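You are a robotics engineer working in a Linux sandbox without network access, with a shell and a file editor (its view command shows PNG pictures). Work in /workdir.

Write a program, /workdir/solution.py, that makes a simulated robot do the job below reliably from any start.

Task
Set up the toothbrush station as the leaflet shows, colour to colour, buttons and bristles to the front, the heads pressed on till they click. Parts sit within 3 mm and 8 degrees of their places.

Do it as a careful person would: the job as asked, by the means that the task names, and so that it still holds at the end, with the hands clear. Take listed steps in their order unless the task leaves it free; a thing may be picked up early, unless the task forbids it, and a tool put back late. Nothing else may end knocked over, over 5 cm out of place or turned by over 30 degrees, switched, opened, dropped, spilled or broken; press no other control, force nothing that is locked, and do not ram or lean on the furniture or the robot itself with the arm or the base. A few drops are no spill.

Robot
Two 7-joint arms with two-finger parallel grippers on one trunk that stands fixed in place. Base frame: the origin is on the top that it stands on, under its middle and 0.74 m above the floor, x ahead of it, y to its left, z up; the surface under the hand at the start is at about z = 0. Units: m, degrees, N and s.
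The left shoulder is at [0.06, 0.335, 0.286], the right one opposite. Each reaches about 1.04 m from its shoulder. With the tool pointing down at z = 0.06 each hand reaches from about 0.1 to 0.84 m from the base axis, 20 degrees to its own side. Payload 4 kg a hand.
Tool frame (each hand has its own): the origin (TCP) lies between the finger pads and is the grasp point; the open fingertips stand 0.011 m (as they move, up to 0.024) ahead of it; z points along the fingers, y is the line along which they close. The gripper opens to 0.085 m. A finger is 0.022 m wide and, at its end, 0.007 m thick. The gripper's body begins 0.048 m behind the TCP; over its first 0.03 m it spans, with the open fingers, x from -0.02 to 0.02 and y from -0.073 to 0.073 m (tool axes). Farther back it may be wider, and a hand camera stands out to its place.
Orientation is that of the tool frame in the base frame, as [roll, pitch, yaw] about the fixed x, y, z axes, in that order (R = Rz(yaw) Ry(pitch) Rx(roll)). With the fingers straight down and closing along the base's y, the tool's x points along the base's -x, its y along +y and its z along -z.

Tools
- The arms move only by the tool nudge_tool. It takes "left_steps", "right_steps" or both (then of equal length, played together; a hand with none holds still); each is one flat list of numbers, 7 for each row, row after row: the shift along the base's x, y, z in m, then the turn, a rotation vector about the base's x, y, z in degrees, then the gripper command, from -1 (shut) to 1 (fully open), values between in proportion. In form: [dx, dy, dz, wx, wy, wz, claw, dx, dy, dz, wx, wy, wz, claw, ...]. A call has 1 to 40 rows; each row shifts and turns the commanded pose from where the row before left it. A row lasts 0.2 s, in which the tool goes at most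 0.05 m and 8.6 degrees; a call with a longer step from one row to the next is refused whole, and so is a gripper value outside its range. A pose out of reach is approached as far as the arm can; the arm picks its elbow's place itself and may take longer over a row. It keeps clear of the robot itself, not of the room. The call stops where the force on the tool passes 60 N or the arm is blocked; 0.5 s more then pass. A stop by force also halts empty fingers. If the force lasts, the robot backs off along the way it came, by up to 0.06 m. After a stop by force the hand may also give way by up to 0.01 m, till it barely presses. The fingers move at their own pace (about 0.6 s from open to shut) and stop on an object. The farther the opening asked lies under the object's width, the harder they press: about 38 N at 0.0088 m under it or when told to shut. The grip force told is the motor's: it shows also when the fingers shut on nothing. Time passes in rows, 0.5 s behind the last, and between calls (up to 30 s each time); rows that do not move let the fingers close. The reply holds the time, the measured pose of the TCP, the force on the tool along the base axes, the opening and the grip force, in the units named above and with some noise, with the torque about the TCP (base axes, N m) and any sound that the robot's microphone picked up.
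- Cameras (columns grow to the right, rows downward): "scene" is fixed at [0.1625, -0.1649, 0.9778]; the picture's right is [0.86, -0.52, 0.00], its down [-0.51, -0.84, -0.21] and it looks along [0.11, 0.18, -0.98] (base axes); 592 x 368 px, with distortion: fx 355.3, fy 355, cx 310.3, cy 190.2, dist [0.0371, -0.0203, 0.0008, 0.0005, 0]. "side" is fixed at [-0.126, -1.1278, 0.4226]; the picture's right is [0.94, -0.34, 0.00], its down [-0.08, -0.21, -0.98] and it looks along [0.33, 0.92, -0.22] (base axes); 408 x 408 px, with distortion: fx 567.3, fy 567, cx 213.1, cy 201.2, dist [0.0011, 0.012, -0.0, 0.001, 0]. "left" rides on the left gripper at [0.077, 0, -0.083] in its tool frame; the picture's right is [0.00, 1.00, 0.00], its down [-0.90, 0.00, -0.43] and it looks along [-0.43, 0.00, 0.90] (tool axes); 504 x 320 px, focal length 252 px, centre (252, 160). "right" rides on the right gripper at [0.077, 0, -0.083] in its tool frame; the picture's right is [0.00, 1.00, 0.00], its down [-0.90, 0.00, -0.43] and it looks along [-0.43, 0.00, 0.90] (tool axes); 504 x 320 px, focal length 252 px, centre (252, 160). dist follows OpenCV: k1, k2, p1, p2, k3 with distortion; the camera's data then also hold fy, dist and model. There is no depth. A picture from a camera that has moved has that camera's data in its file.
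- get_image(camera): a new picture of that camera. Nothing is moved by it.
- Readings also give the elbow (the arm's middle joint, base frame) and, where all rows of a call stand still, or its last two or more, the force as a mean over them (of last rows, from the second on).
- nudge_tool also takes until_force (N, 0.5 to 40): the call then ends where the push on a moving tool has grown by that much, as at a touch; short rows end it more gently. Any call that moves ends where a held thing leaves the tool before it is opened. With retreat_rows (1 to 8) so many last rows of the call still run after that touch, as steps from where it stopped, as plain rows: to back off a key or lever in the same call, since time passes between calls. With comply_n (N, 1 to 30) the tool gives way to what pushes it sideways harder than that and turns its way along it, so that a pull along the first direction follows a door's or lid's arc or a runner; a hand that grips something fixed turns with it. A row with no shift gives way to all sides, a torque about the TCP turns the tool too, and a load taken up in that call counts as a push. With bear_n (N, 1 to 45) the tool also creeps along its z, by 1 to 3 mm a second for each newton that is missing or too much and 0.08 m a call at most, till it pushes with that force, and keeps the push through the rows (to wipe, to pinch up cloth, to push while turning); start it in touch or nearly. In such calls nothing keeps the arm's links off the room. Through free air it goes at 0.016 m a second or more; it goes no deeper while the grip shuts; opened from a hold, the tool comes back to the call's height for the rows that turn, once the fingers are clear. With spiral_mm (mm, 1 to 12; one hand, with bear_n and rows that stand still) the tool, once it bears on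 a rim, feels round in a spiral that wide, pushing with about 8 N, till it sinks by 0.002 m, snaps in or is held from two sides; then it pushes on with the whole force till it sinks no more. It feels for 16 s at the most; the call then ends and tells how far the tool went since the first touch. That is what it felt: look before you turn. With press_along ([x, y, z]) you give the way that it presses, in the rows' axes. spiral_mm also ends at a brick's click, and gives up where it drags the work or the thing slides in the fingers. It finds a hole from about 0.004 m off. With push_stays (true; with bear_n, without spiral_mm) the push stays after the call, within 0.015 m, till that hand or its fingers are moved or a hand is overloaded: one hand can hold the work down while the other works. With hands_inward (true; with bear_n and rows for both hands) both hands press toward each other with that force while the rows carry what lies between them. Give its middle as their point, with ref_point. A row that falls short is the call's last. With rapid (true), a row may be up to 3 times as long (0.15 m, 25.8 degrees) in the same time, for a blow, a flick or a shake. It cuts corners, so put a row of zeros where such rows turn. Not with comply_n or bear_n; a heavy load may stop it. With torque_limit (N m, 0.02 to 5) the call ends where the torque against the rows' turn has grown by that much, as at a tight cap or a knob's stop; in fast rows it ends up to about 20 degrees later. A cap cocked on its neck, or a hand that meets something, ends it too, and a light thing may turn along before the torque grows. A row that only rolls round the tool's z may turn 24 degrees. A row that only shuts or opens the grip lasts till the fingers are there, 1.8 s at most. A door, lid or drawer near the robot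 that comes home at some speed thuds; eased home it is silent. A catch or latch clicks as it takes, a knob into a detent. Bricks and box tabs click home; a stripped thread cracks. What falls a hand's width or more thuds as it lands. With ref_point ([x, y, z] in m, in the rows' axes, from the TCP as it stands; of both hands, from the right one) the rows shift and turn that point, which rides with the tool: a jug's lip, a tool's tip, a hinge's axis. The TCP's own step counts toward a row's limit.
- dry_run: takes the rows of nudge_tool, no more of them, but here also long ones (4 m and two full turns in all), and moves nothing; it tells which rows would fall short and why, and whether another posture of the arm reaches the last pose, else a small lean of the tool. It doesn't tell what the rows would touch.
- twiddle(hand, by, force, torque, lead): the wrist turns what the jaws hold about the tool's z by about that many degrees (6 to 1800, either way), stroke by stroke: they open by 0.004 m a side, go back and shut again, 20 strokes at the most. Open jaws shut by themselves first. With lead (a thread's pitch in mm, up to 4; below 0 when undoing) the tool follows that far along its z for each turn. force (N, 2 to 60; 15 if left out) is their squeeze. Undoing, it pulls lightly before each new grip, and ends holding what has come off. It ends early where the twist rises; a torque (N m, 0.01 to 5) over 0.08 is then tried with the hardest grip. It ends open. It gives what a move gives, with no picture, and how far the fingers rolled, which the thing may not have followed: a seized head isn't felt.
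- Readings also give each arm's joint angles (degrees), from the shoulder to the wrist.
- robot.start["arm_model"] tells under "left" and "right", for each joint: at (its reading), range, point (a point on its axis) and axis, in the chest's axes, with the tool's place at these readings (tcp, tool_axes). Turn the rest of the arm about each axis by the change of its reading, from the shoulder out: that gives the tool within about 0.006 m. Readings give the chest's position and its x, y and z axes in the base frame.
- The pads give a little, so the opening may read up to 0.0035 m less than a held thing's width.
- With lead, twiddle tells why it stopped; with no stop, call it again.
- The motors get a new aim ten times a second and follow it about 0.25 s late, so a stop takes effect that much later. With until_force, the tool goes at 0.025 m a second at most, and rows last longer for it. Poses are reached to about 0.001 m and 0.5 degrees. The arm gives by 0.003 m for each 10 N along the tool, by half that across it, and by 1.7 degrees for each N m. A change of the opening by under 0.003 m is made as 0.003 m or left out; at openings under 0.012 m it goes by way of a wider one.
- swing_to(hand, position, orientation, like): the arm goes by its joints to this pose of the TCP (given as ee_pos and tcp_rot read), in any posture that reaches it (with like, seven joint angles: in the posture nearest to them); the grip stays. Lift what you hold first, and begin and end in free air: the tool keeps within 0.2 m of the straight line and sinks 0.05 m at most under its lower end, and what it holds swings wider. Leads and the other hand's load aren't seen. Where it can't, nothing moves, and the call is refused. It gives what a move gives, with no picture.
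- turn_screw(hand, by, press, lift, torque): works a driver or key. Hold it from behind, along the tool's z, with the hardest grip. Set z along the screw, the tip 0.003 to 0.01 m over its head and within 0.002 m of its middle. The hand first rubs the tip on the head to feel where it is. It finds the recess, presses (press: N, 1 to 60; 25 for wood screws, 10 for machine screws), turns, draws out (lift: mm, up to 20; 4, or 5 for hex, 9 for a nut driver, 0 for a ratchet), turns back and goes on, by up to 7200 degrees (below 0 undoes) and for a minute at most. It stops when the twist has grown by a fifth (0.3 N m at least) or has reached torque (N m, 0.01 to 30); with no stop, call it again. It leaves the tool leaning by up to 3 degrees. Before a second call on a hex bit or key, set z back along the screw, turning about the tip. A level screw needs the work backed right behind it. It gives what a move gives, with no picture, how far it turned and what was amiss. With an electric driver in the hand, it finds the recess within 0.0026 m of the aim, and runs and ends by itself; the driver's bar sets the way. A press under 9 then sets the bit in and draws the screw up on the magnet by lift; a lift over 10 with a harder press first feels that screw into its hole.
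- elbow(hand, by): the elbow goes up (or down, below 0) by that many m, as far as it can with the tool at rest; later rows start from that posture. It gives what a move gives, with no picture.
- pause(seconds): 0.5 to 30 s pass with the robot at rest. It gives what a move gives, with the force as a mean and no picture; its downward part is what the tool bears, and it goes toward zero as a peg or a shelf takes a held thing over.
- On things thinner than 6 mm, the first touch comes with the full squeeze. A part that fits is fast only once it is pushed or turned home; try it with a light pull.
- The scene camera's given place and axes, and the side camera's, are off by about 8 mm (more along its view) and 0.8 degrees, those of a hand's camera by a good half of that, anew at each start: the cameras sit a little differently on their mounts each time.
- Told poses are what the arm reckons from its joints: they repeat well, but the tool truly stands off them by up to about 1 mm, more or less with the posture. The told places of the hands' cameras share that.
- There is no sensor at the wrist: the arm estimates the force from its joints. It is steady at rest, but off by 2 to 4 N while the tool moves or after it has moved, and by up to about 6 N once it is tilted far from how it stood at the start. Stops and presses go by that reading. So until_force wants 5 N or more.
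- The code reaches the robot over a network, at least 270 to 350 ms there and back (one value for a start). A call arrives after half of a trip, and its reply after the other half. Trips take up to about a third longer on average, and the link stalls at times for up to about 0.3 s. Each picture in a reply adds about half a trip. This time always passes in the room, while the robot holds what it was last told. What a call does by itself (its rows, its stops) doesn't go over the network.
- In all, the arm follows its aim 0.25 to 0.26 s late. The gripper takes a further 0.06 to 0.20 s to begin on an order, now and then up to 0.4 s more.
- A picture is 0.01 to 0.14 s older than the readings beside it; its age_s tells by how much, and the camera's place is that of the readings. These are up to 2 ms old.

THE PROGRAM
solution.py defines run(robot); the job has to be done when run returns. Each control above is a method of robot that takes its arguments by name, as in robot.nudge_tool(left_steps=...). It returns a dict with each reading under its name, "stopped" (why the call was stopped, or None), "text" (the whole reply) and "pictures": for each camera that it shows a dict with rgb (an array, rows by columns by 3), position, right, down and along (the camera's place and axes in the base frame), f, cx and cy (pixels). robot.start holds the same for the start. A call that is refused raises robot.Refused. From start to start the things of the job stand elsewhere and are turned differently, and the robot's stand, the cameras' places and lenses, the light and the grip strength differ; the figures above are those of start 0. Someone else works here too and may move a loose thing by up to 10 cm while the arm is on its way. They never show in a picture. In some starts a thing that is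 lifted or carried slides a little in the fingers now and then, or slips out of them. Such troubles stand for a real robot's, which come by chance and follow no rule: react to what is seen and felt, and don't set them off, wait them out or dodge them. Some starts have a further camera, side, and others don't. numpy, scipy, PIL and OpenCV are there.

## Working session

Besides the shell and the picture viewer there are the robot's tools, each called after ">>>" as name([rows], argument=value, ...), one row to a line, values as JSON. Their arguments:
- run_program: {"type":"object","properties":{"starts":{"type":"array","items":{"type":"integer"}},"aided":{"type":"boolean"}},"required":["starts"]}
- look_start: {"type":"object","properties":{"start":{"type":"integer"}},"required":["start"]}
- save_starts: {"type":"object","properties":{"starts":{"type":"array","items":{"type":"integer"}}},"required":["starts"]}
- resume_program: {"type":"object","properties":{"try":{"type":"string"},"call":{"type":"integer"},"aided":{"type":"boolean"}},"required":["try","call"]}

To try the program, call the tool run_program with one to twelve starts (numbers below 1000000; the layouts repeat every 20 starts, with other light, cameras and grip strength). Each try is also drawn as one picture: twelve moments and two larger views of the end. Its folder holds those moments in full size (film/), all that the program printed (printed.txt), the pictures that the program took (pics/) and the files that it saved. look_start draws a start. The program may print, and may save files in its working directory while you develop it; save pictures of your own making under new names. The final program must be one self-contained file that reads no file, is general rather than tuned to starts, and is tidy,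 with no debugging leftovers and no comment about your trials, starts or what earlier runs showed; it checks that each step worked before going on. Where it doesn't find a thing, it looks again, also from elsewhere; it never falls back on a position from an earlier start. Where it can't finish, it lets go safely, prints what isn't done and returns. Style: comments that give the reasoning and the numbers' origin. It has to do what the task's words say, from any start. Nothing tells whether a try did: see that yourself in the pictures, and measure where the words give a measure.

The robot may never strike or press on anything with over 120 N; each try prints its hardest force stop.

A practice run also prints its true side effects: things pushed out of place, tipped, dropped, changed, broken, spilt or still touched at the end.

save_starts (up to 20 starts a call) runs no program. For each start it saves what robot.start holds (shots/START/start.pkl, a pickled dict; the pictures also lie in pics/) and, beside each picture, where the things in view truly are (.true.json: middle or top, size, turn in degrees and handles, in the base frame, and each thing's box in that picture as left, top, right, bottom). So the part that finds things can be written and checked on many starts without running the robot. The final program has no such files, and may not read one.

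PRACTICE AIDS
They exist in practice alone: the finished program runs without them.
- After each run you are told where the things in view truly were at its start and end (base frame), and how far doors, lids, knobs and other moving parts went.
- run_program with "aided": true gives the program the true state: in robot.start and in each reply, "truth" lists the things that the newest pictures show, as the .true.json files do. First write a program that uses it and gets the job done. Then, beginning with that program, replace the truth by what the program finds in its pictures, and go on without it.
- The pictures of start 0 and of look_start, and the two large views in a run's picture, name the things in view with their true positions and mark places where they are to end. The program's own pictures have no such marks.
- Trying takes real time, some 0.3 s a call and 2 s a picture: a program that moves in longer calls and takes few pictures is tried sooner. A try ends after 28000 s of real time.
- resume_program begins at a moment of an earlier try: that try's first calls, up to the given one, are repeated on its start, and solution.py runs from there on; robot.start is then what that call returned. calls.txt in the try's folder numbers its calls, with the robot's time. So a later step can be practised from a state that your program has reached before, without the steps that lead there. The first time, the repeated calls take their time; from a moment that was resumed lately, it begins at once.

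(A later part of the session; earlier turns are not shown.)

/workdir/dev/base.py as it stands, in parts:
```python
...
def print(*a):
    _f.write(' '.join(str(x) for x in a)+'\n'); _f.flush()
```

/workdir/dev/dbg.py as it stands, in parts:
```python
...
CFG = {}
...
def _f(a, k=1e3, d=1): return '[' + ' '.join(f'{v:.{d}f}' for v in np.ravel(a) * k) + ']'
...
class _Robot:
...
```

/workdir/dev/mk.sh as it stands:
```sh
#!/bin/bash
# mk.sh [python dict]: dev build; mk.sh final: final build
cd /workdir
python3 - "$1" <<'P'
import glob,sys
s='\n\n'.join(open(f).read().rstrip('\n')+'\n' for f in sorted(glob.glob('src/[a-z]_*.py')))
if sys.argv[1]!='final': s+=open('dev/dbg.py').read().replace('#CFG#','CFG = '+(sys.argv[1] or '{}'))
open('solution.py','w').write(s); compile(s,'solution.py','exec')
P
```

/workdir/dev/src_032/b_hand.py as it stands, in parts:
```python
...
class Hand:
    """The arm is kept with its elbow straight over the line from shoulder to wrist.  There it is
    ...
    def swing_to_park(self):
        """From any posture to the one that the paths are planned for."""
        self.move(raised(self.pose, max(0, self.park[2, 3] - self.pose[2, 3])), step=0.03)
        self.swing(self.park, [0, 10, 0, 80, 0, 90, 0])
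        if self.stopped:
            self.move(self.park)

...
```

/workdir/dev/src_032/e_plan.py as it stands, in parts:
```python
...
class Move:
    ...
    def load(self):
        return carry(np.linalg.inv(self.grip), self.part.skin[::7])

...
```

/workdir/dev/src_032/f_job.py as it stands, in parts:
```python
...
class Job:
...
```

```bash
cd /workdir; grep "s end pics" runs/0[23]*/log.txt | awk '{print $1,$10}' | sort -k2 -n | tail -6; cat > /tmp/t.py <<'E'
import pickle,glob,json,numpy as np
R=[]
for f in glob.glob('/workdir/shots/*/start.pkl'):
    n=int(f.split('/')[-2]); s=pickle.load(open(f,'rb'))
    R.append((n,s['left_elbow'],s['left_ee_pos'],s['left_joint angles']))
W={}
for n in range(20):
    for f in glob.glob(f'/workdir/shots/{n}/pics/*.true.json')+glob.glob(f'/workdir/shots/{n}/*.true.json'):
        j=json.load(open(f)); j=j['things'] if isinstance(j,dict) else j
        for t in j:
            if t['name']=='toothbrush station': W[n]=t['centre'][1]+.595
for n,e,p,j in sorted(R,key=lambda r:W[r[0]%20]-r[1][1])[:14]: print(n,round(e[1]-W[n%20],3),e,p,j)
E
python3 /tmp/t.py
```

```text
runs/032_start209/log.txt:285|752s -0.102
runs/031_start236/log.txt:727|1776s -0.073
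runs/030_start55/log.txt:613|1598s -0.051
runs/032_start55/log.txt:284|740s -0.051
runs/023_start33/log.txt:702|1802s -0.036
runs/023_start55/log.txt:50|122s 0.518
253 -0.052 [0.2571, 0.4729, 0.6291] [0.4802, 0.2544, 0.2855] [-33.6, 36.2, -75.6, 88.0, 35.3, 83.2, 136.5]
317 -0.056 [0.196, 0.5189, 0.6359] [0.3777, 0.2623, 0.3224] [123.3, -34.4, 73.8, 102.6, 32.9, 88.6, 126.3]
304 -0.061 [0.2131, 0.5641, 0.6009] [0.4275, 0.3355, 0.3168] [121.1, -42.4, 76.3, 97.0, 41.1, 93.9, 134.1]
247 -0.064 [0.2712, 0.511, 0.6021] [0.5291, 0.3359, 0.2528] [-38.6, 42.1, -71.0, 84.0, 39.8, 82.0, 146.9]
283 -0.064 [0.2241, 0.5609, 0.597] [0.4345, 0.3276, 0.3044] [123.3, -43.1, 78.4, 97.7, 42.1, 92.2, 132.9]
309 -0.065 [0.21, 0.4601, 0.657] [0.4051, 0.2164, 0.3149] [-37.8, 29.0, -85.1, 94.7, 29.0, 83.5, 130.0]
17 -0.066 [0.1711, 0.5089, 0.6501] [0.431, 0.3305, 0.3546] [-54.8, 30.8, -89.4, 87.4, 30.8, 91.8, 146.7]
284 -0.069 [0.1869, 0.556, 0.6169] [0.4197, 0.3453, 0.2827] [-58.0, 38.9, -93.9, 99.9, 39.0, 84.6, 138.9]
273 -0.071 [0.216, 0.454, 0.6569] [0.4094, 0.2085, 0.314] [-35.4, 29.1, -83.3, 93.9, 29.0, 83.4, 129.3]
269 -0.075 [0.2588, 0.4501, 0.637] [0.4893, 0.2369, 0.3057] [-28.6, 34.3, -71.1, 82.9, 32.3, 85.5, 138.3]
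277 -0.076 [0.2012, 0.4989, 0.6442] [0.3882, 0.2468, 0.3256] [-46.9, 32.4, -96.7, 97.0, 32.2, 87.7, 127.5]
313 -0.077 [0.2051, 0.448, 0.6632] [0.4097, 0.2098, 0.3472] [-35.8, 27.2, -83.9, 88.7, 27.0, 88.3, 131.7]
7 -0.081 [0.261, 0.4939, 0.6181] [0.5092, 0.3008, 0.3067] [-36.9, 38.8, -76.6, 80.7, 37.6, 89.0, 143.2]
257 -0.085 [0.1982, 0.49, 0.6501] [0.3904, 0.2426, 0.3147] [-46.0, 30.9, -93.3, 98.2, 31.0, 84.6, 129.0]
```

```bash
cd /workdir; grep -l leant runs/0*/log.txt; grep -n "tuck\|leant" runs/023_start33/log.txt | head; cat >> dev/dbg.py <<'E'
if CFG.get('opening'):  # only the first moves, with the left elbow's way
    def run(robot):
        r = _Robot(robot); job = Job(r); h = job.hands[0]; print('start', _f(h.elbow, 1e3, 0), _f(h.pose[:3, 3], 1e3, 0))
        old = Hand.take_reply
        def new(s, reply): old(s, reply); print(' ', _f(s.elbow, 1e3, 0), _f(s.pose[:3, 3], 1e3, 0), _f(s.joints, 1, 0), s.stopped or '', 'LEANT' * ('leant' in reply.get('text', '')))
        Hand.take_reply = new
        h.swing_to_park()
E
dev/mk.sh "dict(opening=1)"
```

```text
runs/008_start16/log.txt
runs/008_start9/log.txt
runs/009_start13/log.txt
runs/014_start3/log.txt
runs/019_start46/log.txt
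runs/023_start33/log.txt
22:85|258s ! tuck -0.102 > -0.159 
26:103|291s ! tuck -0.096 > -0.148 
31:118|331s ! nudge_tool the left upper arm leant on something, up to 18 N / stopped in row 11 (left hand): the arm was blocked (upper arm on something outside); the commanded pose is now the measured one / STOP stopped in row 11 (left hand): the arm was blocked (upper arm on somethin
34:119|333s ! nudge_tool the left upper arm leant on something, up to 10 N
35:120|334s ! tuck -0.041 > -0.104 
38:134|364s ! tuck -0.088 > -0.148 
39:136|367s ! tuck -0.103 > -0.162 
```

>>> run_program(starts=[33,55,253,317,304,247], aided=true)

```text
start 33: the program ran to its end; ended at 10 s after 2 calls; force stops 0; side effects: none; picture: runs/033_start33/film.png
truly, at the start (base frame, m): blue brush handle middle [0.42, 0.09, 0.084], turned -90.0 degrees; blue brush ring middle [0.263, 0.071, 0.014], turned -68.0 degrees; orange brush handle middle [0.42, 0.22, 0.084], turned -90.0 degrees; orange brush ring middle [0.23, 0.013, 0.014], turned 49.0 degrees; pink brush handle middle [0.42, 0.155, 0.084], turned -90.0 degrees; pink brush ring middle [0.296, 0.226, 0.014], turned -125.0 degrees; sand timer middle [0.257, -0.105, 0.047], turned 148.0 degrees; sonic brush head middle [0.412, -0.235, 0.044], turned -90.0 degrees; sonic brush head middle [0.412, -0.295, 0.044], turned -90.0 degrees; sonic brush head middle [0.412, -0.355, 0.044], turned -90.0 degrees; toothbrush leaflet middle [0.645, -0.096, 0.133], turned -91.0 degrees; toothbrush station middle [0.35, -0.07, 0.021], turned -90.0 degrees; green work board middle [0.36, -0.07, 0.012], turned -90.0 degrees
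truly, at the end (base frame, m): blue brush handle middle [0.42, 0.09, 0.084], turned -90.0 degrees; blue brush ring middle [0.263, 0.071, 0.014], turned -68.0 degrees; orange brush handle middle [0.42, 0.22, 0.084], turned -90.0 degrees; orange brush ring middle [0.23, 0.013, 0.014], turned 49.0 degrees; pink brush handle middle [0.42, 0.155, 0.084], turned -90.0 degrees; pink brush ring middle [0.296, 0.226, 0.014], turned -125.0 degrees; sand timer middle [0.257, -0.105, 0.047], turned 148.0 degrees; sonic brush head middle [0.412, -0.235, 0.044], turned -90.0 degrees; sonic brush head middle [0.412, -0.295, 0.044], turned -90.0 degrees; sonic brush head middle [0.412, -0.355, 0.044], turned -90.0 degrees; toothbrush leaflet middle [0.645, -0.096, 0.133], turned -91.0 degrees; toothbrush station middle [0.35, -0.07, 0.021], turned -90.0 degrees; green work board middle [0.36, -0.07, 0.012], turned -90.0 degrees
start [211 349 678] [433 156 258]
  [184 348 688] [432 156 361] [-5 18 -42 80 12 86 144]  
  [50 333 706] [360 360 360] [-17 -1 -10 98 -0 83 6]

start 55: the program ran to its end; ended at 16 s after 4 calls; force stops 0; side effects: none; picture: runs/033_start55/film.png
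truly, at the start (base frame, m): blue brush handle middle [0.42, 0.14, 0.084], turned -90.0 degrees; blue brush ring middle [0.216, 0.347, 0.005], turned 117.0 degrees; orange brush handle middle [0.42, 0.27, 0.084], turned -90.0 degrees; orange brush ring middle [0.236, 0.237, 0.014], turned -105.0 degrees; pink brush handle middle [0.42, 0.205, 0.084], turned -90.0 degrees; pink brush ring middle [0.221, 0.277, 0.014], turned 43.0 degrees; sand timer middle [0.248, 0.004, 0.047], turned -44.0 degrees; sonic brush head middle [0.412, -0.185, 0.044], turned -90.0 degrees; sonic brush head middle [0.412, -0.245, 0.044], turned -90.0 degrees; sonic brush head middle [0.412, -0.305, 0.044], turned -90.0 degrees; toothbrush leaflet middle [0.626, 0.019, 0.133], turned -87.0 degrees; toothbrush station middle [0.35, -0.02, 0.021], turned -90.0 degrees; green work board middle [0.36, -0.02, 0.012], turned -90.0 degrees
truly, at the end (base frame, m): blue brush handle middle [0.42, 0.14, 0.084], turned -90.0 degrees; blue brush ring middle [0.216, 0.347, 0.005], turned 117.0 degrees; orange brush handle middle [0.42, 0.27, 0.084], turned -90.0 degrees; orange brush ring middle [0.236, 0.237, 0.014], turned -105.0 degrees; pink brush handle middle [0.42, 0.205, 0.084], turned -90.0 degrees; pink brush ring middle [0.221, 0.277, 0.014], turned 43.0 degrees; sand timer middle [0.248, 0.004, 0.047], turned -44.0 degrees; sonic brush head middle [0.412, -0.185, 0.044], turned -90.0 degrees; sonic brush head middle [0.412, -0.245, 0.044], turned -90.0 degrees; sonic brush head middle [0.412, -0.305, 0.044], turned -90.0 degrees; toothbrush leaflet middle [0.626, 0.019, 0.133], turned -87.0 degrees; toothbrush station middle [0.35, -0.02, 0.021], turned -90.0 degrees; green work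 board middle [0.36, -0.02, 0.012], turned -90.0 degrees
start [233 524 617] [454 300 312]
  [228 518 623] [453 299 336] [-46 38 -91 86 38 93 137]  
  [145 337 698] [453 299 336] [-1 12 -7 88 1 80 174]  
  [143 337 698] [454 299 360] [-1 12 -7 84 1 85 174]  
  [49 335 706] [360 360 359] [-4 -2 2 98 -0 83 6]

start 253: the program ran to its end; ended at 15 s after 4 calls; force stops 0; side effects: none; picture: runs/033_start253/film.png
truly, at the start (base frame, m): blue brush handle middle [0.42, 0.09, 0.084], turned -90.0 degrees; blue brush ring middle [0.263, 0.071, 0.014], turned -68.0 degrees; orange brush handle middle [0.42, 0.22, 0.084], turned -90.0 degrees; orange brush ring middle [0.23, 0.013, 0.014], turned 49.0 degrees; pink brush handle middle [0.42, 0.155, 0.084], turned -90.0 degrees; pink brush ring middle [0.296, 0.226, 0.014], turned -125.0 degrees; sand timer middle [0.257, -0.105, 0.047], turned 148.0 degrees; sonic brush head middle [0.412, -0.235, 0.044], turned -90.0 degrees; sonic brush head middle [0.412, -0.295, 0.044], turned -90.0 degrees; sonic brush head middle [0.412, -0.355, 0.044], turned -90.0 degrees; toothbrush leaflet middle [0.645, -0.096, 0.133], turned -91.0 degrees; toothbrush station middle [0.35, -0.07, 0.021], turned -90.0 degrees; green work board middle [0.36, -0.07, 0.012], turned -90.0 degrees
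truly, at the end (base frame, m): blue brush handle middle [0.42, 0.09, 0.084], turned -90.0 degrees; blue brush ring middle [0.263, 0.071, 0.014], turned -68.0 degrees; orange brush handle middle [0.42, 0.22, 0.084], turned -90.0 degrees; orange brush ring middle [0.23, 0.013, 0.014], turned 49.0 degrees; pink brush handle middle [0.42, 0.155, 0.084], turned -90.0 degrees; pink brush ring middle [0.296, 0.226, 0.014], turned -125.0 degrees; sand timer middle [0.257, -0.105, 0.047], turned 148.0 degrees; sonic brush head middle [0.412, -0.235, 0.044], turned -90.0 degrees; sonic brush head middle [0.412, -0.295, 0.044], turned -90.0 degrees; sonic brush head middle [0.412, -0.355, 0.044], turned -90.0 degrees; toothbrush leaflet middle [0.645, -0.096, 0.133], turned -91.0 degrees; toothbrush station middle [0.35, -0.07, 0.021], turned -90.0 degrees; green work board middle [0.36, -0.07, 0.012], turned -90.0 degrees
start [257 473 629] [480 254 286]
  [250 469 634] [480 254 311] [-34 35 -76 85 34 87 138]  
  [180 317 689] [480 254 310] [9 17 -2 86 1 77 169]  
  [172 319 691] [480 254 361] [8 16 -2 78 1 86 169]  
  [48 335 706] [360 360 360] [-3 -2 3 98 -0 83 6]

start 317: the program ran to its end; ended at 15 s after 6 calls; force stops 0; side effects: none; picture: runs/033_start317/film.png
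truly, at the start (base frame, m): blue brush handle middle [0.37, 0.14, 0.084], turned -90.0 degrees; blue brush ring middle [0.243, 0.29, 0.014], turned 142.0 degrees; orange brush handle middle [0.37, 0.27, 0.084], turned -90.0 degrees; orange brush ring middle [0.203, 0.338, 0.005], turned 78.0 degrees; pink brush handle middle [0.37, 0.205, 0.084], turned -90.0 degrees; pink brush ring middle [0.147, 0.166, 0.005], turned 173.0 degrees; sand timer middle [0.123, -0.068, 0.012], turned -85.0 degrees; sonic brush head middle [0.362, -0.185, 0.044], turned -90.0 degrees; sonic brush head middle [0.362, -0.245, 0.044], turned -90.0 degrees; sonic brush head middle [0.362, -0.305, 0.044], turned -90.0 degrees; toothbrush leaflet middle [0.581, -0.105, 0.133], turned -87.0 degrees; toothbrush station middle [0.3, -0.02, 0.021], turned -90.0 degrees; green work board middle [0.31, -0.02, 0.012], turned -90.0 degrees
truly, at the end (base frame, m): blue brush handle middle [0.37, 0.14, 0.084], turned -90.0 degrees; blue brush ring middle [0.243, 0.29, 0.014], turned 142.0 degrees; orange brush handle middle [0.37, 0.27, 0.084], turned -90.0 degrees; orange brush ring middle [0.203, 0.338, 0.005], turned 78.0 degrees; pink brush handle middle [0.37, 0.205, 0.084], turned -90.0 degrees; pink brush ring middle [0.147, 0.166, 0.005], turned 173.0 degrees; sand timer middle [0.123, -0.068, 0.012], turned -85.0 degrees; sonic brush head middle [0.362, -0.185, 0.044], turned -90.0 degrees; sonic brush head middle [0.362, -0.245, 0.044], turned -90.0 degrees; sonic brush head middle [0.362, -0.305, 0.044], turned -90.0 degrees; toothbrush leaflet middle [0.581, -0.105, 0.133], turned -87.0 degrees; toothbrush station middle [0.3, -0.02, 0.021], turned -90.0 degrees; green work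 board middle [0.31, -0.02, 0.012], turned -90.0 degrees
start [196 519 636] [378 262 322]
  [192 516 639] [378 262 342] [123 -34 72 100 32 91 127]  
  [82 356 705] [377 262 341] [110 -5 94 100 5 80 164]  
  [89 376 703] [377 262 341] [110 -8 91 100 8 80 160]  
  [96 401 699] [378 263 359] [109 -12 85 97 12 84 155]  
  [101 411 697] [377 263 359] [110 -13 84 97 13 85 153]  
  [47 336 706] [360 360 360] [3 -2 9 99 0 83 6]

start 304: the program ran to its end; ended at 17 s after 6 calls; force stops 0; side effects: none; picture: runs/033_start304/film.png
truly, at the start (base frame, m): blue brush handle middle [0.37, 0.19, 0.084], turned -90.0 degrees; blue brush ring middle [0.216, 0.118, 0.014], turned -51.0 degrees; orange brush handle middle [0.37, 0.32, 0.084], turned -90.0 degrees; orange brush ring middle [0.234, 0.169, 0.014], turned -56.0 degrees; pink brush handle middle [0.37, 0.255, 0.084], turned -90.0 degrees; pink brush ring middle [0.165, 0.42, 0.005], turned -39.0 degrees; sand timer middle [0.202, -0.042, 0.047], turned 152.0 degrees; sonic brush head middle [0.362, -0.135, 0.044], turned -90.0 degrees; sonic brush head middle [0.362, -0.195, 0.044], turned -90.0 degrees; sonic brush head middle [0.362, -0.255, 0.044], turned -90.0 degrees; toothbrush leaflet middle [0.566, 0.02, 0.133], turned -89.0 degrees; toothbrush station middle [0.3, 0.03, 0.021], turned -90.0 degrees; green work board middle [0.31, 0.03, 0.012], turned -90.0 degrees
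truly, at the end (base frame, m): blue brush handle middle [0.37, 0.19, 0.084], turned -90.0 degrees; blue brush ring middle [0.216, 0.118, 0.014], turned -51.0 degrees; orange brush handle middle [0.37, 0.32, 0.084], turned -90.0 degrees; orange brush ring middle [0.234, 0.169, 0.014], turned -56.0 degrees; pink brush handle middle [0.37, 0.255, 0.084], turned -90.0 degrees; pink brush ring middle [0.165, 0.42, 0.005], turned -39.0 degrees; sand timer middle [0.202, -0.042, 0.047], turned 152.0 degrees; sonic brush head middle [0.362, -0.135, 0.044], turned -90.0 degrees; sonic brush head middle [0.362, -0.195, 0.044], turned -90.0 degrees; sonic brush head middle [0.362, -0.255, 0.044], turned -90.0 degrees; toothbrush leaflet middle [0.566, 0.02, 0.133], turned -89.0 degrees; toothbrush station middle [0.3, 0.03, 0.021], turned -90.0 degrees; green work board middle [0.31, 0.03, 0.012], turned -90.0 degrees
start [213 564 601] [428 336 317]
  [209 558 606] [428 336 338] [121 -41 75 94 40 97 135]  
  [126 415 693] [428 335 338] [121 -16 109 94 15 81 166]  
  [121 383 699] [428 335 338] [128 -12 122 94 10 80 172]  
  [119 391 698] [428 335 360] [124 -12 116 90 11 84 171]  
  [118 384 699] [428 335 360] [126 -12 119 90 10 84 172]  
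  [49 335 706] [360 360 360] [-3 -2 3 98 0 83 6]

start 247: the program ran to its end; ended at 17 s after 6 calls; force stops 0; side effects: none; picture: runs/033_start247/film.png
truly, at the start (base frame, m): blue brush handle middle [0.42, 0.14, 0.084], turned -90.0 degrees; blue brush ring middle [0.303, 0.226, 0.014], turned 28.0 degrees; orange brush handle middle [0.42, 0.27, 0.084], turned -90.0 degrees; orange brush ring middle [0.281, 0.316, 0.01], turned 116.0 degrees; pink brush handle middle [0.42, 0.205, 0.084], turned -90.0 degrees; pink brush ring middle [0.261, 0.147, 0.014], turned -15.0 degrees; sand timer middle [0.172, -0.194, 0.012], turned 90.0 degrees; sonic brush head middle [0.412, -0.185, 0.044], turned -90.0 degrees; sonic brush head middle [0.412, -0.245, 0.044], turned -90.0 degrees; sonic brush head middle [0.412, -0.305, 0.044], turned -90.0 degrees; toothbrush leaflet middle [0.636, -0.022, 0.133], turned -89.0 degrees; toothbrush station middle [0.35, -0.02, 0.021], turned -90.0 degrees; green work board middle [0.36, -0.02, 0.012], turned -90.0 degrees
truly, at the end (base frame, m): blue brush handle middle [0.42, 0.14, 0.084], turned -90.0 degrees; blue brush ring middle [0.303, 0.226, 0.014], turned 28.0 degrees; orange brush handle middle [0.42, 0.27, 0.084], turned -90.0 degrees; orange brush ring middle [0.281, 0.316, 0.01], turned 116.0 degrees; pink brush handle middle [0.42, 0.205, 0.084], turned -90.0 degrees; pink brush ring middle [0.261, 0.147, 0.014], turned -15.0 degrees; sand timer middle [0.172, -0.194, 0.012], turned 90.0 degrees; sonic brush head middle [0.412, -0.185, 0.044], turned -90.0 degrees; sonic brush head middle [0.412, -0.245, 0.044], turned -90.0 degrees; sonic brush head middle [0.412, -0.305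, 0.044], turned -90.0 degrees; toothbrush leaflet middle [0.636, -0.022, 0.133], turned -89.0 degrees; toothbrush station middle [0.35, -0.02, 0.021], turned -90.0 degrees; green work board middle [0.36, -0.02, 0.012], turned -90.0 degrees
start [271 511 602] [529 336 253]
  [264 505 610] [529 336 280] [-38 40 -72 81 38 86 148]  
  [230 396 665] [529 336 280] [-19 26 -29 81 13 76 170]  
  [227 369 670] [529 336 280] [-11 24 -16 82 7 75 175]  
  [216 366 675] [529 336 360] [-11 23 -16 70 6 89 176]  
  [216 366 675] [529 336 360] [-11 23 -16 69 6 89 176]  
  [49 333 706] [360 360 360] [-14 -1 -7 98 -0 83 6]
```

```bash
cd /workdir; sed -n 14,42p runs/023_start33/log.txt | cut -c1-260; diff <(sed -n '/^class Hand/,/^def looking_at/p' runs/023_start33/solution.py) <(sed -n '/^class Hand/,/^def looking_at/p' src/b_hand.py)
```

```text
47|144s plan l hold0 final lean 0>0 yaw 180 cost -0.0 stop 0
54|166s grasp w26.9 F40 [420 156 84] t0 y-0 err[0.2 0.6 0.0] true t0 y-90.0
56|172s load [352 -105 128] t0 y0 err[0.5 -0.0 0.2] true t0 y-89.0 S [350.4 -69.2] 0.4
58|178s insert off [-0.1 -0.3 -0.1] F [-2 3 3]
70|208s find pink handle l [350 -105 92] t0 y0 err[-0.0 -0.2 0.0] true t0 y-90.0 c0.98 v0.9
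80|236s find orange handle l [420 220 84] t0 y0 err[0.2 0.3 0.0] true t0 y-90.0 c0.95 v1.5
80|236s plan l hold0 final lean 0>0 yaw 180 cost -0.0 stop 0
81|245s ! unwind left [-137 1 -129 97 1 83 9]
85|258s ! tuck -0.102 > -0.159 
89|266s grasp w26.9 F39 [421 221 84] t0 y0 err[0.6 0.7 0.0] true t0 y-90.0
92|272s ! TEST DROP orange handle 0.24 [400 184 172]
93|273s ! SETBACK it slipped out of the fingers
103|291s ! tuck -0.096 > -0.148 
106|294s ! search orange handle [341 248 20] t90 y60 err[-0.8 1.3 -0.5] true t90 y-150.0
114|312s find orange handle l [342 248 20] t90 y45 err[-0.3 1.2 -0.5] true t90 y-150.0 c0.98 v1.8
114|312s plan l hold2 ASIDE [301 156 84] t0 lean 33>60 yaw 124 cost 3.8 stop 0
115|320s ! unwind left [-132 0 -123 97 -0 83 10]
118|331s ! nudge_tool the left upper arm leant on something, up to 18 N / stopped in row 11 (left hand): the arm was blocked (upper arm on something outside); the commanded pose is now the measured one / STOP stopped in row 11 (left hand): the arm was blocked 
118|331s ! move failed left [0.35 0.29 0.20 -18.47 -1.47 147.65] [0.35 0.24 0.08 -33.05 -3.43 124.11] [-71 23 -74 122 5 49 27]
118|331s ! SETBACK the hand did not get over it
119|333s ! nudge_tool the left upper arm leant on something, up to 10 N
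120|334s ! tuck -0.041 > -0.104 
131|352s find orange handle l [342 248 20] t90 y41 err[-0.5 1.1 -0.5] true t90 y-150.0 c0.93 v1.6
131|352s plan l hold2 ASIDE [351 105 84] t0 lean 33>60 yaw 304 cost 3.8 stop 0
134|364s ! tuck -0.088 > -0.148 
136|367s ! tuck -0.103 > -0.162 
139|373s grasp w29.6 F46 [341 248 20] t90 y41 err[1.2 1.9 -0.5] true t90 y-150.0
150|403s find orange handle l [350 107 84] t0 y-121 err[0.3 1.4 -0.0] true t0 y150.0 c0.96 v1.9
150|403s plan l hold0 final lean 0>0 yaw 59 cost -0.0 stop 0
190,1354d189
< class Handle(Part):
<     socketed = True
<     entry, most_lean, bites, grip = 0.016, 20, (0.012, 0.007), 0.015
<     keep_off = stretch(0, 0.02)  # the button must not be pressed
<     holds = [Hold(stretch(-0.06, 0.046), 0.027, (0.042, 0.039, -0.015, -0.03, -0.045), (0, 180)),
<              Hold(stretch(-0.06, 0.046), 0.023, (0.042, 0.039, -0.015, -0.03, -0.045), (90, 270), cost=0.6),
<              Hold(stretch(-0.06, 0.046), 0.027, (0.039, -0.015, -0.04), cost=2.0, final=False)]
<     stand = box_corners((-0.018, 0.018), (-0.02, 0.02), [0.023])
< 
<     def __init__(self, colour):
<         body = [(z, 0, 0.0032, 0.0052, r) for z, r in ((-0.075, 0.007), (-0.06, 0.0083), (0.04, 0.008), (0.0505, 0.0065))]
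<         super().__init__(colour + ' handle', [Piece(colour, body, 12), rod(None, 0.05, 0.075, 0.0025)])
<         self.seat = np.array([0, SOCKETS[colour], SOCKET_FLOOR + 0.075])
<         # The white button is 11 mm wide; points just in and just out of its sides tell the handle's turn.
<         self.marks = [(colour, box_corners([-0.0115], sides, (0.004, 0.009, 0.014)), weight, (-1, 0, 0))
<                       for sides, weight in (((-0.0047, 0, 0.0047), -0.5), ((-0.0064, 0.0064), 0.3))]
< 
< 
< class Ring(Part):
<     round = reversible = True
<     entry, most_lean, bites, grip = 0.024, 55, (0.007, 0.004), 0.007
<     shifts, slack = (0, -0.004, 0.004), 0.008
<     holds = [Hold(stretch(-0.0045, 0.0045), 0.0185, (0,)),
<              Hold(turn_z(np.arange(0, 360, 8)) @ [0.007, 0, 0], 0.009, (0,), (0, 180), cost=1.0, final=False,
<                   axes=turn([90, 0, 0]))]  # by its faces, when it stands on edge
<     # The outline is nearly round from most sides; the hole's place in it tells the tilt.
<     marks = [('hole', np.outer([0.003 * face], UP), 0.8, face * UP) for face in (-1, 1)]
< 
<     def __init__(self, colour, handle):
<         super().__init__(colour + ' ring', [rod(colour, -0.0045, 0.0045, 0.0095)])
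<         self.rests_on, self.seat = handle, handle.seat + (0.051 + 0.0045) * UP
< 
< 
< class Head(Part):
<     entry, proud, most_lean, bites, grip = 0.015, 0.009, 10, (0.008, 0.004), 0.012
<     holds = [Hold(stretch(0.014, 0.034), 0.011, (0.022,), (0, 180)),  # flat sides, which square it up
<              Hold(stretch(-0.034, -0.008), 0.0135, (-0.026, -0.02, -0.014), cost=0.3, final=False)]
<     clue = 'cyan', box_corners((-0.011, -0.008, -0.005), (-0.003, 0, 0.003), (0.017, 0.023, 0.029))  # the bristles
<     marks = [(*clue, 0.2, None)]
<     stand = box_corners((-0.005, 0.005), (-0.005, 0.005), [0.023])
< 
<     def __init__(self, handle, ring):
<         stem = [(z, 0, 0, 0, r) for z, r in ((-0.035, 0.007), (-0.022, 0.0072), (0.012, 0.004))]
<         brush = [(z, -0.005, 0.006, 0.0035, 0.002) for z in (0.014, 0.033)]
<         super().__init__('head for the ' + handle.name,
<                          [Piece('pale', stem, 8, ends=(-1,)), Piece('pale', brush, 4, ends=(1,))])
<         self.rests_on, self.seat = ring, ring.seat + (0.0045 + 0.035) * UP
< 
< 
< class Timer(Part):
<     round = socketed = True
<     entry, most_lean, bites, grip = 0.016, 65, (0.02, 0.012, 0.007), 0.007
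<     holds = [Hold(stretch(0.030, 0.038), 0.0235, (0.034,)),
<              Hold(stretch(-0.038, -0.019), 0.0235, (-0.028,), cost=0.5, final=False),
<              Hold(stretch(-0.019, 0.030), 0.0225, (0.02, 0.005), cost=1.5)]
<     marks = [('cyan', np.outer((-0.016, -0.013, -0.010), UP), 0.1, None)]  # the sand
< 
<     def __init__(self):
<         super().__init__('sand timer', [rod('yellow', -0.038, -0.019, 0.012, 3), rod('yellow', 0.030, 0.038, 0.012),
<                                         rod(None, -0.019, 0.030, 0.011)])
<         self.seat = np.array([0, TIMER_HOLE, SOCKET_FLOOR + 0.038])
< 
< 
< # ---------------------------------------------------------------------------------------------
< # The room as a height map
< # ---------------------------------------------------------------------------------------------
< TALL = 1.0  # what can't be passed over
< TABLE_BACK = -0.1  # x of the table's edge behind the robot
< 
< 
< class Relief:
<     CELL, CORNER, SIZE = 0.002, np.array([-0.2, -0.8], np.float32), (550, 800)
< 
<     def __init__(self, heights=None):
<         self.heights = np.zeros(self.SIZE, np.float32) if heights is None else heights
<         self.x, self.y = (self.CORNER[i] + self.CELL * np.arange(self.SIZE[i]) for i in (0, 1))
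< 
<     def cells(self, points):
<         index = ((points[..., :2] - self.CORNER) / self.CELL + 0.5).astype(np.int32)
<         return np.clip(index[..., 0], 0, self.SIZE[0] - 1), np.clip(index[..., 1], 0, self.SIZE[1] - 1)
< 
<     def height(self, points):
<         return self.heights[self.cells(points)]
< 
<     def gap(self, poses, points):
<         """For each pose, the least height of these points over what stands under them."""
<         if poses.ndim > 2 and poses[..., 0, 0].size > 500:  # in batches, to spare memory
<             flat = poses.reshape(-1, 4, 4)
<             return np.concatenate([self.gap(flat[i:i + 500], points)
<                                    for i in range(0, len(flat), 500)]).reshape(poses.shape[:-2])
<         world = carry(poses.astype(np.float32), points.astype(np.float32))
<         return np.min(world[..., 2] - self.height(world), axis=-1)
< 
<     def within(self, corners):
<         outline = cv2.convexHull(np.stack(self.cells(corners)[::-1], axis=-1))
<         return cv2.fillConvexPoly(np.zeros(self.SIZE, np.uint8), outline, 1) > 0
< 
<     def add_block(self, corners):
<         np.maximum(self.heights, self.within(corners) * np.float32(corners[:, 2].max()), out=self.heights)
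< 
<     def add_points(self, points):
<         np.maximum.at(self.heights, self.cells(points), points[:, 2])
< 
<     def widened(self, margin):
<         size = 2 * round(margin / self.CELL) + 1
<         return Relief(cv2.dilate(self.heights, cv2.getStructuringElement(cv2.MORPH_ELLIPSE, (size, size))))
< 
< 
< def pillar(x, y, radius, top):
<     return rod(None, 0, top, radius * 1.03).hull + [x, y, 0]
< 
< 
< class Scene:
<     """What is known of the room.  The station stands loose on the board and may be shifted."""
<     BOARD = box_corners((-0.13, 0.15), (-0.33, 0.33), [BOARD_TOP])
<     STATION = box_corners((-0.045, 0.045), (-0.108, 0.108), [STATION_TOP])
<     ROBOT = [pillar(0.06, 0.335, 0.048, TALL), pillar(0.06, -0.335, 0.048, TALL),  # the arms' feet
<              pillar(0, 0, 0.052, 0.06), box_corners((-0.09, 0.073), (-0.032, 0.032), [0.105]),  # the mast's foot
<              box_corners((-0.2, 0.025), (-0.025, 0.025), [TALL])]
< 
<     def __init__(self):
<         self.handles = [Handle(colour) for colour in ('pink', 'orange', 'blue')]
<         self.rings = [Ring(handle.pieces[0].colour, handle) for handle in self.handles]
<         self.heads = [Head(handle, ring) for handle, ring in zip(self.handles, self.rings)]
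<         self.timer = Timer()
<         self.parts = self.handles + self.rings + self.heads + [self.timer]
<         self.station = None  # x, y, yaw
<         self.board = None  # its frame is the station's at the start
<         self.stands = []  # the handles' holders and the heads' pegs
<         self.leaflet, self.wall = None, None  # x of the leaflet's foot, y of the wall on the left
< 
<     @property
<     def frame(self):
<         return station_pose(*self.station)
< 
<     def set_station(self, station):
<         if self.station is None:
<             # The leaflet's foot stands at least 15 mm behind the board, the wall 0.26 m beside it.
<             self.board, self.leaflet, self.wall = station_pose(*station), station[0] + 0.165, station[1] + 0.59
<         else:
<             shift = station_pose(*station) @ np.linalg.inv(self.frame)
<             for part in self.parts:
<                 if part.pose is not None and self.ground().height(part.pose[:3, 3]) > BOARD_TOP + 0.001:
<                     part.pose = shift @ part.pose
<         self.station = np.array(station)
< 
<     def goal(self, part):
<         return self.frame @ frame(part.seat)
< 
<     def ground(self):
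<         """What things can lie on."""
<         relief = Relief()
<         relief.add_block(carry(self.board, self.BOARD))
<         relief.add_block(carry(self.frame, self.STATION))
<         return relief
< 
<     def relief(self, without=()):
<         relief = self.ground()
<         for block in self.ROBOT + self.stands:
<             relief.add_block(block)
<         x, y = relief.x, relief.y
<         leaflet = np.clip((x - self.leaflet) * 1.9, 0, 0.275)  # 0.265 m high, leaning back by 30 degrees
<         relief.heights += np.outer(leaflet, abs(y - self.board[1, 3]) < 0.34)
<         relief.heights[x > self.leaflet + 0.2] = relief.heights[:, y > self.wall] = TALL
<         for part in self.parts:
<             if part.pose is not None and part not in without:
<                 relief.add_points(carry(part.pose, part.skin))
<         return relief
< 
<     def solids(self, without=()):
<         return [solid for part in self.parts if part.pose is not None and part not in without for solid in part.solids()]
< 
<     def lookalikes(self, colour):
<         """The station's own marks of a colour: the socket's frame and the label in front."""
<         if colour not in SOCKETS:
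<             return []
<         x, y = FRAME_HALF
<         strips = [box_corners(*ranges, [STATION_TOP]) for side in (-1, 1) for ranges in
<                   (((side * x, side * (x - 0.004)), (-y, y)), ((-x, x), (side * y, side * (y - 0.004))))]
<         label = box_corners([-0.045], (-0.012, 0.012), (0.012, 0.028))
<         return [carry(self.frame, corners + [0, SOCKETS[colour], 0]) for corners in strips + [label]]
< 
< 
< # ---------------------------------------------------------------------------------------------
< # Finding a part's pose in pictures
< # ---------------------------------------------------------------------------------------------
< # Spreads of a pose search: shift (m) and turn along x, y, z, and the turn about the part's axis.
< FREE = np.array([0.004, 0.004, 0.004, 8, 8, 8, 25])
< LEVEL = np.array([0.001, 0.001, 0.001, 0, 0, 2, 10])
< RESTING = np.array([0.0015, 0.0015, 0, 0, 0, 2, 10])
< SHIFTED = np.array([0.0015, 0.0015, 0, 0, 0, 0, 0])
< NEUTRAL = 0.3  # what a hidden bit of outline is worth
< CONVINCING = 0.5
< 
< 
< class Finder:
<     """Rates poses of a part: its colour should lie just inside of its outline, not just outside."""
< 
<     def __init__(self, scene, part, views):
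<         self.part, self.views, self.ground, self.goal = part, views, scene.ground(), scene.goal(part)
<         self.random = np.random.default_rng(0)
<         colours = {piece.colour for piece in part.pieces if piece.colour} | {mark[0] for mark in part.marks}
<         others = scene.solids(without=[part])
<         self.evidence = [{colour: view.evidence(colour, others + scene.lookalikes(colour)) for colour in colours}
<                          for view in views]
<         self.cover, self.others = scene.relief(without=scene.parts), scene.relief(without=[part])
<         self.floor = Relief(cv2.erode(self.ground.heights, np.ones((5, 5))))  # no part lies deeper than this
<         for y in [*SOCKETS.values(), TIMER_HOLE]:
<             self.floor.heights[self.floor.within(carry(scene.frame, pillar(0, y, 0.02, 0)))] = SOCKET_FLOOR
< 
<     def rate(self, poses, band=0.0012):
<         """Per pose: the score, the mean contrast along the visible outline (1 at best), and how
<         much outline is visible (in whole views).  band is how far from the outline to look."""
<         score, contrast, visible = np.zeros((3, len(poses)))
<         for view, evidence in zip(self.views, self.evidence):
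<             local = np.linalg.inv(view.camera()) @ poses
<             eyes = -np.einsum('nij,ni->nj', local[:, :3, :3], local[:, :3, 3])
<             width = np.maximum(band, 1.5 * local[:, 2, 3] / view.focal)[:, None, None]
<             values = []
<             for piece in (piece for piece in self.part.pieces if piece.colour):
<                 points, outward = piece.outline(eyes)
<                 inside, outside = (sample(evidence[piece.colour], view.pixels(carry(local, points + way * width * outward)))
<                                    for way in (-1, 1))
<                 world = carry(poses, points)
<                 cover = self.cover.height(world)
<                 sunk = (world[..., 2] < cover - 0.002) & (cover < 0.04) & self.part.socketed & (poses[:, 2:3, 2] > 0.9)
<                 values.append(np.where(sunk, np.nan, inside - outside))
<             values = np.hstack(values)
<             contrast += np.nansum(values, axis=1) / values.shape[1]
<             visible += np.isfinite(values).mean(axis=1)
< truncated lines 261-970 >
..., move)
<             if not touched or hand.pose[2, 3] < rim:
<                 return touched
<         hand.nudge([hand.pose] * 2, bear_n=10, spiral_mm=8, press_along=[0, 0, -1])
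<         self.check_hold(part, move)
<         return hand.pose[2, 3] < rim
< 
<     def press(self, part, move):
<         """Press a head till it clicks.  That takes up to 45 N, under which the arm gives by up to 30 mm."""
<         hand, under = move.hand, raised(move.rest @ move.grip, -0.035)
<         if not hand.clicked and not hand.feel(under, 38):  # without a stop the push would stay on
<             hand.nudge([frame(hand.pose[:3, 3] - under[:3, 3]) @ hand.pose])
<         if not hand.clicked and hand.holding():
<             hand.nudge([hand.pose] * 10, bear_n=45, press_along=[0, 0, -1])
<         part.pressed = True
< 
<     def finish(self, part, move):
<         """Let go of a part in its seat.  A ring that was held on its shaft is captive, and a head that
<         clicked is home.  The rest get a look."""
<         if isinstance(part, Head):
<             self.press(part, move)
<         self.release(part, move)
<         part.pose = self.scene.goal(part)
<         part.done = isinstance(part, Ring) or (isinstance(part, Head) and move.hand.clicked)
<         part.on_shaft = not part.socketed
< 
<     def bring(self, part):
<         """Take a part to its seat, or a step on the way there."""
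<         move, start = Planner(self.scene, self.hands, part).next_move(self.active), part.pose
<         if move is None:
<             part.tries, part.bad_picks = part.tries + 2, []
<             raise Setback('there is no room for the fingers')
<         self.grasp(part, move)
<         if not (self.insert if move.final else self.set_down)(part, move):
<             part.bad_picks.append(move.pick)
<             self.put_away(part, move, start)
<             self.review()
<             raise Setback('it did not get there')
<         if move.final:
<             self.finish(part, move)
< 
<     def try_shaft(self, part):
<         """A ring hardly shows on a handle of its colour, nor a white head over the station, but the
<         fingers feel them.  A head is never lifted from there, for it may take the handle along."""
<         goal = self.scene.goal(part)
<         part.pose = raised(goal, part.proud)
<         seen = self.look_closely(part, []) if isinstance(part, Head) else None
<         if seen is not None and self.on_its_axis(part, seen):
<             yaw = np.degrees(np.arctan2(seen[1, 0], seen[0, 0]))
<             part.pose = frame(np.r_[goal[:2, 3], seen[2, 3]], turn_z(yaw))
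<             part.done = part.pressed and self.in_place(part)
<         if not part.done:
<             move = Planner(self.scene, self.hands, part).direct(self.active)
<             if move is None:
<                 part.bad_picks = []
<                 raise Setback('there is no room for the fingers')
<             try:
<                 self.grasp(part, move)
<             except Missed:
<                 part.pose, part.on_shaft, part.pressed, part.last_seen = None, False, False, goal[:3, 3]
<                 raise
<             if not part.round:  # bristles to the front
<                 move.hand.move(raised(move.rest @ move.grip, part.pose[2, 3] - goal[2, 3]))
<             self.finish(part, move)
< 
<     def advance(self, part):
<         """One look at a part and, unless it is in its place, one move."""
<         if not part.on_shaft:
<             if not self.locate(part):
<                 part.tries += 3  # the search has been long
<                 part.on_shaft = not part.socketed
<                 raise Setback('it was not to be seen')
<             part.done = part.socketed and self.in_place(part)
<             part.on_shaft = not part.socketed and self.on_its_axis(part, part.pose)
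<         if part.on_shaft:
<             self.try_shaft(part)
<         elif not part.done:
<             self.bring(part)
< 
<     def next_part(self):
<         """The first in the leaflet's order that can be worked on, or None."""
<         return next((part for part in self.scene.parts if not part.done and part.tries < self.MOST_TRIES
<                      and (part.socketed or part.rests_on.done)), None)
< 
<     def run(self):
<         """Returns what is not done."""
<         if not self.get_bearings():
<             return ['the station was not found']
<         while self.next_part():
<             for part in iter(self.next_part, None):
<                 part.tries += 1
<                 try:
<                     self.advance(part)
<                 except Setback as setback:
<                     print(f'{part.name}: {setback}')
<                     if self.active is not None:
<                         self.back_off(part)
<             self.review()
<         return [part.name for part in self.scene.parts if not part.done]
< 
< 
< def run(robot):
<     job = Job(robot)
<     missing = job.run()
<     job.park()
<     print('Not done: ' + ', '.join(missing) if missing else 'The station is set up.')
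< 
< 
< # ======================= development wrapper (never in the final file) =======================
< import pickle, time, traceback
< CFG = {}
< CFG = dict(keep=1,limit=3200,drops={'orange handle':-1,'pink ring':-1,'HEAD pink':-1,'HEAD blue':-1,'timer':-1})
< _log = open('log.txt', 'w', buffering=1); _T = {}; _S = dict(n=0, clock=0, pics=0, t0=time.time()); _keep = []
< def _f(a, k=1e3, d=1): return '[' + ' '.join(f'{v:.{d}f}' for v in np.ravel(a) * k) + ']'
< def L(*a): print(f"{_S['n']}|{_S['clock']:.0f}s", *a, file=_log)
< _USUAL = ('force on the tool changed by as much',)
< _K = {}
< def _moved(truth):
<     rep = _S.get('rep')
<     for t in truth:
<         c = np.array(t.get('centre', t.get('top', [0, 0, 0]))); old = _K.setdefault(t['name'], [])
<         d = min([np.linalg.norm(c - o) for o in old], default=0)
<         if d > .002 or not old: old.append(c)
<         if d > .002 and rep and min(np.linalg.norm(c[:2] - rep[h + '_ee_pos'][:2]) for h in ('left', 'right')) > .0 and not (_S.get('held') and _S['held'] in t['name']): L('  ~moved', t['name'], _f(c, 1e3, 0), f"by {d * 1e3:.0f} t{t.get('tilt')}")
< class _Robot:
<     def __init__(s, r): s.r, s.start, s.Refused = r, r.start, r.Refused; _T['t'] = r.start.get('truth', []); _moved(_T['t'])
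<     def __getattr__(s, name):
<         def call(**k):
<             try: rep = getattr(s.r, name)(**k)
<             except s.r.Refused as e: L('!! REFUSED', name, e); raise
<             _S['n'] += 1; _S['clock'] = rep.get('clock', _S['clock']) or _S['clock']; _S['pics'] += name == 'get_image'
<             if rep.get('truth'): _T['t'] = rep['truth']; _moved(rep['truth'])
<             if _S['clock'] > CFG.get('limit', 1700): raise RuntimeError('time limit')
<             txt = rep.get('text', '')
<             odd = [l for l in txt.splitlines() if any(w in l for w in ('leant', 'blocked', 'heard', 'out of reach', 'left the tool', 'spiral', 'felt', 'sank', 'short', 'itself'))]
<             if rep.get('stopped') and not any(u in rep['stopped'] for u in _USUAL): odd.append('STOP ' + rep['stopped'])
<             if odd and name != 'elbow': L('!' if 'heard: snap' not in odd[0] else ' ', name, ' / '.join(dict.fromkeys(odd))[:260])
<             if 'left_elbow' in rep and name != 'get_image':
<                 _S['elbow'] = max(_S.get('elbow', 0), rep['left_elbow'][1]); _S['rep'] = rep
<             if name == 'elbow': _S['el'] = _S.get('el', 0) + 1
<             if CFG.get('verbose') and name != 'get_image':
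<                 h = k.get('hand') or ('left' if 'left_steps' in k else 'right')
<                 L('   ', name, h[0], _f(rep[h + '_ee_pos'], 1e3, 0), _f(rep[h + '_joint angles'], 1, 0), _f(rep[h + '_force'], 1, 0))
<             return rep
<         return call
< def _truth(part, pose):
<     n = 'sonic brush head' if isinstance(part, Head) else 'sand timer' if isinstance(part, Timer) else part.name.replace(' ', ' brush ')
<     ts = [t for t in _T['t'] if t['name'] == n]
<     if pose is None or not ts: return ''
<     c = pose[:3, 3] - pose[:3, 0] * .0035 * isinstance(part, Head)
<     t = min(ts, key=lambda t: np.linalg.norm(t['centre'] - c))
<     return f" err{_f(c - t['centre'])} true t{t['tilt']} y{t['yaw']}"
< def _p(part, pose=None):
<     pose = part.pose if pose is None else pose
<     if pose is None: return 'None'
<     return f"{_f(pose[:3, 3], 1e3, 0)} t{angle_between(pose[:3, 2], UP):.0f}" + ('' if part.round else f" y{np.degrees(np.arctan2(pose[1, 0], pose[0, 0])):.0f}") + _truth(part, pose)
< def _nm(p): return p.name.replace('head for the ', 'HEAD ')
< def _wrap(cls, name, after=None, before=None):
<     old = getattr(cls, name)
<     def new(s, *a, **k):
<         if before: before(s, *a, **k)
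<         r = old(s, *a, **k)
<         if after: after(s, r, *a, **k)
<         return r
<     setattr(cls, name, new)
< def _find(s, r, starts):
<     q = s.rate(r[None], .002) if r is not None else None
<     L('find', _nm(s.part), s.views[0].hand.name[0], _p(s.part, r) if r is not None else 'None', f'c{q[1][0]:.2f} v{q[2][0]:.1f}' if q else '')
< def _plan(s, m, active, depth=3):
<     if depth == 3:
<         if m is None: L('! plan None')
<         else: L('plan', f"{m.hand.name[0]} hold{s.part.holds.index(m.hold)} {'final' if m.final else 'ASIDE ' + _f(m.rest[:3, 3], 1e3, 0) + ' t%.0f' % angle_between(m.rest[:3, 2], UP)} lean {lean_of(m.pick):.0f}>{lean_of(m.rest @ m.grip):.0f} yaw {m.hand.coordinates(m.pick)[5]:.0f} cost {getattr(m, 'total', m.cost):.1f} stop {m.stop * 1e3:.0f}")
< def _load0(s, view):
<     if 'cur' not in _S: return
<     part, move = _S['cur']
<     if CFG.get('keep'): _keep.append(dict(kind='load', part=part.name, view=_pack(view), grip=move.grip.copy(), truth=_T['t'], station=s.scene.station.copy(), poses=[p.pose for p in s.scene.parts], stands=s.scene.stands, board=s.scene.board))
< def _pack(v): return dict(rgb=v.raw, told=v.told, tool=v.tool, opening=v.opening, focal=v.focal, centre=v.centre, mount=v.hand.mount, white=v.hand.white, hand=v.hand.name)
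< def _load(s, r, view):
<     part, move = _S.get('cur', (None, None))
<     if part is None or move.hand.load is None: L('station', _f(s.scene.station[:2]), f'{s.scene.station[2]:.1f}')
<     else: L('load', _p(part, move.hand.pose @ np.linalg.inv(move.grip)), 'S', _f(s.scene.station[:2]), f'{s.scene.station[2]:.1f}')
< def _ins(s, r, part, move): L('insert' if r else '! insert FAILED', 'off', _f(move.hand.pose[:3, 3] - (move.rest @ move.grip)[:3, 3]), 'F', _f(_S['rep'][move.hand.name + '_force'], 1, 0))
< def _prs(s, r, part, move): L('press', 'off', _f(move.hand.pose[:3, 3] - (move.rest @ move.grip)[:3, 3]), 'F', _f(_S['rep'][move.hand.name + '_force'], 1, 0))
< def _bear(s, r):
<     L('bearings', r, s.scene.station, *[_f(h.mount) + _f(h.white, 1, 0) for h in s.hands])
<     for p in s.scene.parts: L('  first', _nm(p), _p(p))
< def _fnd0(s, starts):
<     if CFG.get('keep'): _keep.append(dict(kind='find', part=s.part.name, views=[_pack(v) for v in s.views], starts=starts, truth=_T['t'], station=_S['job'].scene.station.copy(), poses=[p.pose for p in _S['job'].scene.parts], stands=_S['job'].scene.stands, board=_S['job'].scene.board))
< _wrap(View, '__init__', lambda s, r, hand, pic: setattr(s, 'raw', np.asarray(pic['rgb'])))
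< _wrap(Finder, 'find', _find, _fnd0); _wrap(Planner, 'plan', _plan); _wrap(Job, 'follow_station', _load, _load0); _wrap(Job, 'insert', _ins, lambda s, part, move: _S.update(cur=(part, move))); _wrap(Job, 'press', _prs)
< _wrap(Job, 'get_bearings', _bear); _wrap(Job, '__init__', lambda s, r, robot: _S.update(job=s))
< _wrap(Job, 'grasp', lambda s, r, part, move: L('grasp', f'w{move.hand.opening * 1e3:.1f} F{move.hand.squeeze:.0f}', _p(part)))
< _wrap(Job, 'grasp', lambda s, r, part, move: _S.update(held='head' if isinstance(part, Head) else 'timer' if isinstance(part, Timer) else part.name.replace(' ', ' brush ')))
< _wrap(Job, 'search', lambda s, r, part, around: L('! search', _nm(part), _p(part, r) if r is not None else None))
< _wrap(Job, 'try_shaft', lambda s, r, part: L('! try_shaft', _nm(part), part.done), lambda s, part: L('! try_shaft begins', _nm(part)))
< _wrap(Job, 'review', lambda s, r: L('review', ''.join('01'[bool(p.done)] for p in s.scene.parts)))
< _wrap(Room, 'route', lambda s, r, hand, target: r is None and L('! no route', s.hand.name, _f(s.hand.coordinates(hand.pose), 1, 2), _f(s.hand.coordinates(target), 1, 2)))
< _wrap(Hand, 'move', lambda s, r, *path, **k: r or L('! move failed', s.name, _f(s.coordinates(s.pose), 1, 2), _f(s.coordinates(path[-1]), 1, 2), _f(_S['rep'][s.name + '_joint angles'], 1, 0)))
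< _wrap(Hand, 'tuck_elbow', lambda s, r: L('! tuck', f'{_S["e0"] - s.wall:.3f} > {s.elbow[1] - s.wall:.3f}', s.stopped or ''), lambda s: _S.update(e0=s.elbow[1]))
< _wrap(Hand, 'swing_to_park', None, lambda s: _S['n'] > 6 and L('! unwind', s.name, _f(s.joints, 1, 0)))
< _wrap(Setback, '__init__', lambda s, r, why: L('! SETBACK', why))
< def _chg0(s, views, but): _S['poses'] = [p.pose for p in s.scene.parts]
< def _chg(s, r, views, but):
<     for p, q in zip(s.scene.parts, _S['poses']):
<         if p.pose is not q and (q is None or np.linalg.norm(p.pose[:3, 3] - q[:3, 3]) > .004): L('! changed', _nm(p), _p(p), 'was', None if q is None else _f(q[:3, 3], 1e3, 0))
< _wrap(Job, 'notice_changes', _chg, _chg0)
< if CFG.get('drops'):  # own test drops: {part name: share of the way}, by opening the jaws once
<     _old_carry = Job.carry_over
<     def _carry(s, part, move):
<         todo = CFG['drops']; key = next((k for k in todo if k in _nm(part) and (('HEAD' in k) == isinstance(part, Head))), None)
<         if key:
<             share = todo.pop(key); hand = move.hand; path = Room(s.scene, hand, [part]).route(hand, raised(move.rest @ move.grip, move.hover(part)))
<             if share < 0: share = np.random.default_rng(int(abs(hand.mount[0]) * 1e9)+len(todo)).uniform(0, 1)
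<             q = np.array([hand.coordinates(p) for p in [hand.pose] + path]); d = np.r_[0, np.cumsum(np.linalg.norm(np.diff(q[:, :3], axis=0), axis=1))]
<             at = tool_pose([np.interp(share * d[-1], d, c) for c in q.T])
<             hand.move(*[p for p, x in zip(path, d[1:]) if x < share * d[-1]], at); j = hand.jaws; hand.set_jaws(move.release + .004); hand.nudge([hand.pose] * 4)
<             L('! TEST DROP', _nm(part), f'{share:.2f}', _f(hand.pose[:3, 3], 1e3, 0)); s.check_hold(part, move)
<         return _old_carry(s, part, move)
<     Job.carry_over = _carry
< _run = run
< def run(robot):
<     try: _run(_Robot(robot))
<     except Exception: L('!! CRASH', traceback.format_exc()); print('CRASH')
<     j = _S['job']
<     L('end', f"pics {_S['pics']} elbows {_S.get('el')} max elbow y-wall {_S['elbow'] - (j.scene.wall or 0):.3f} real {time.time() - _S['t0']:.0f}s cpu {time.process_time():.0f}")
<     if _keep: pickle.dump(_keep, open('keep.pkl', 'wb'))
```

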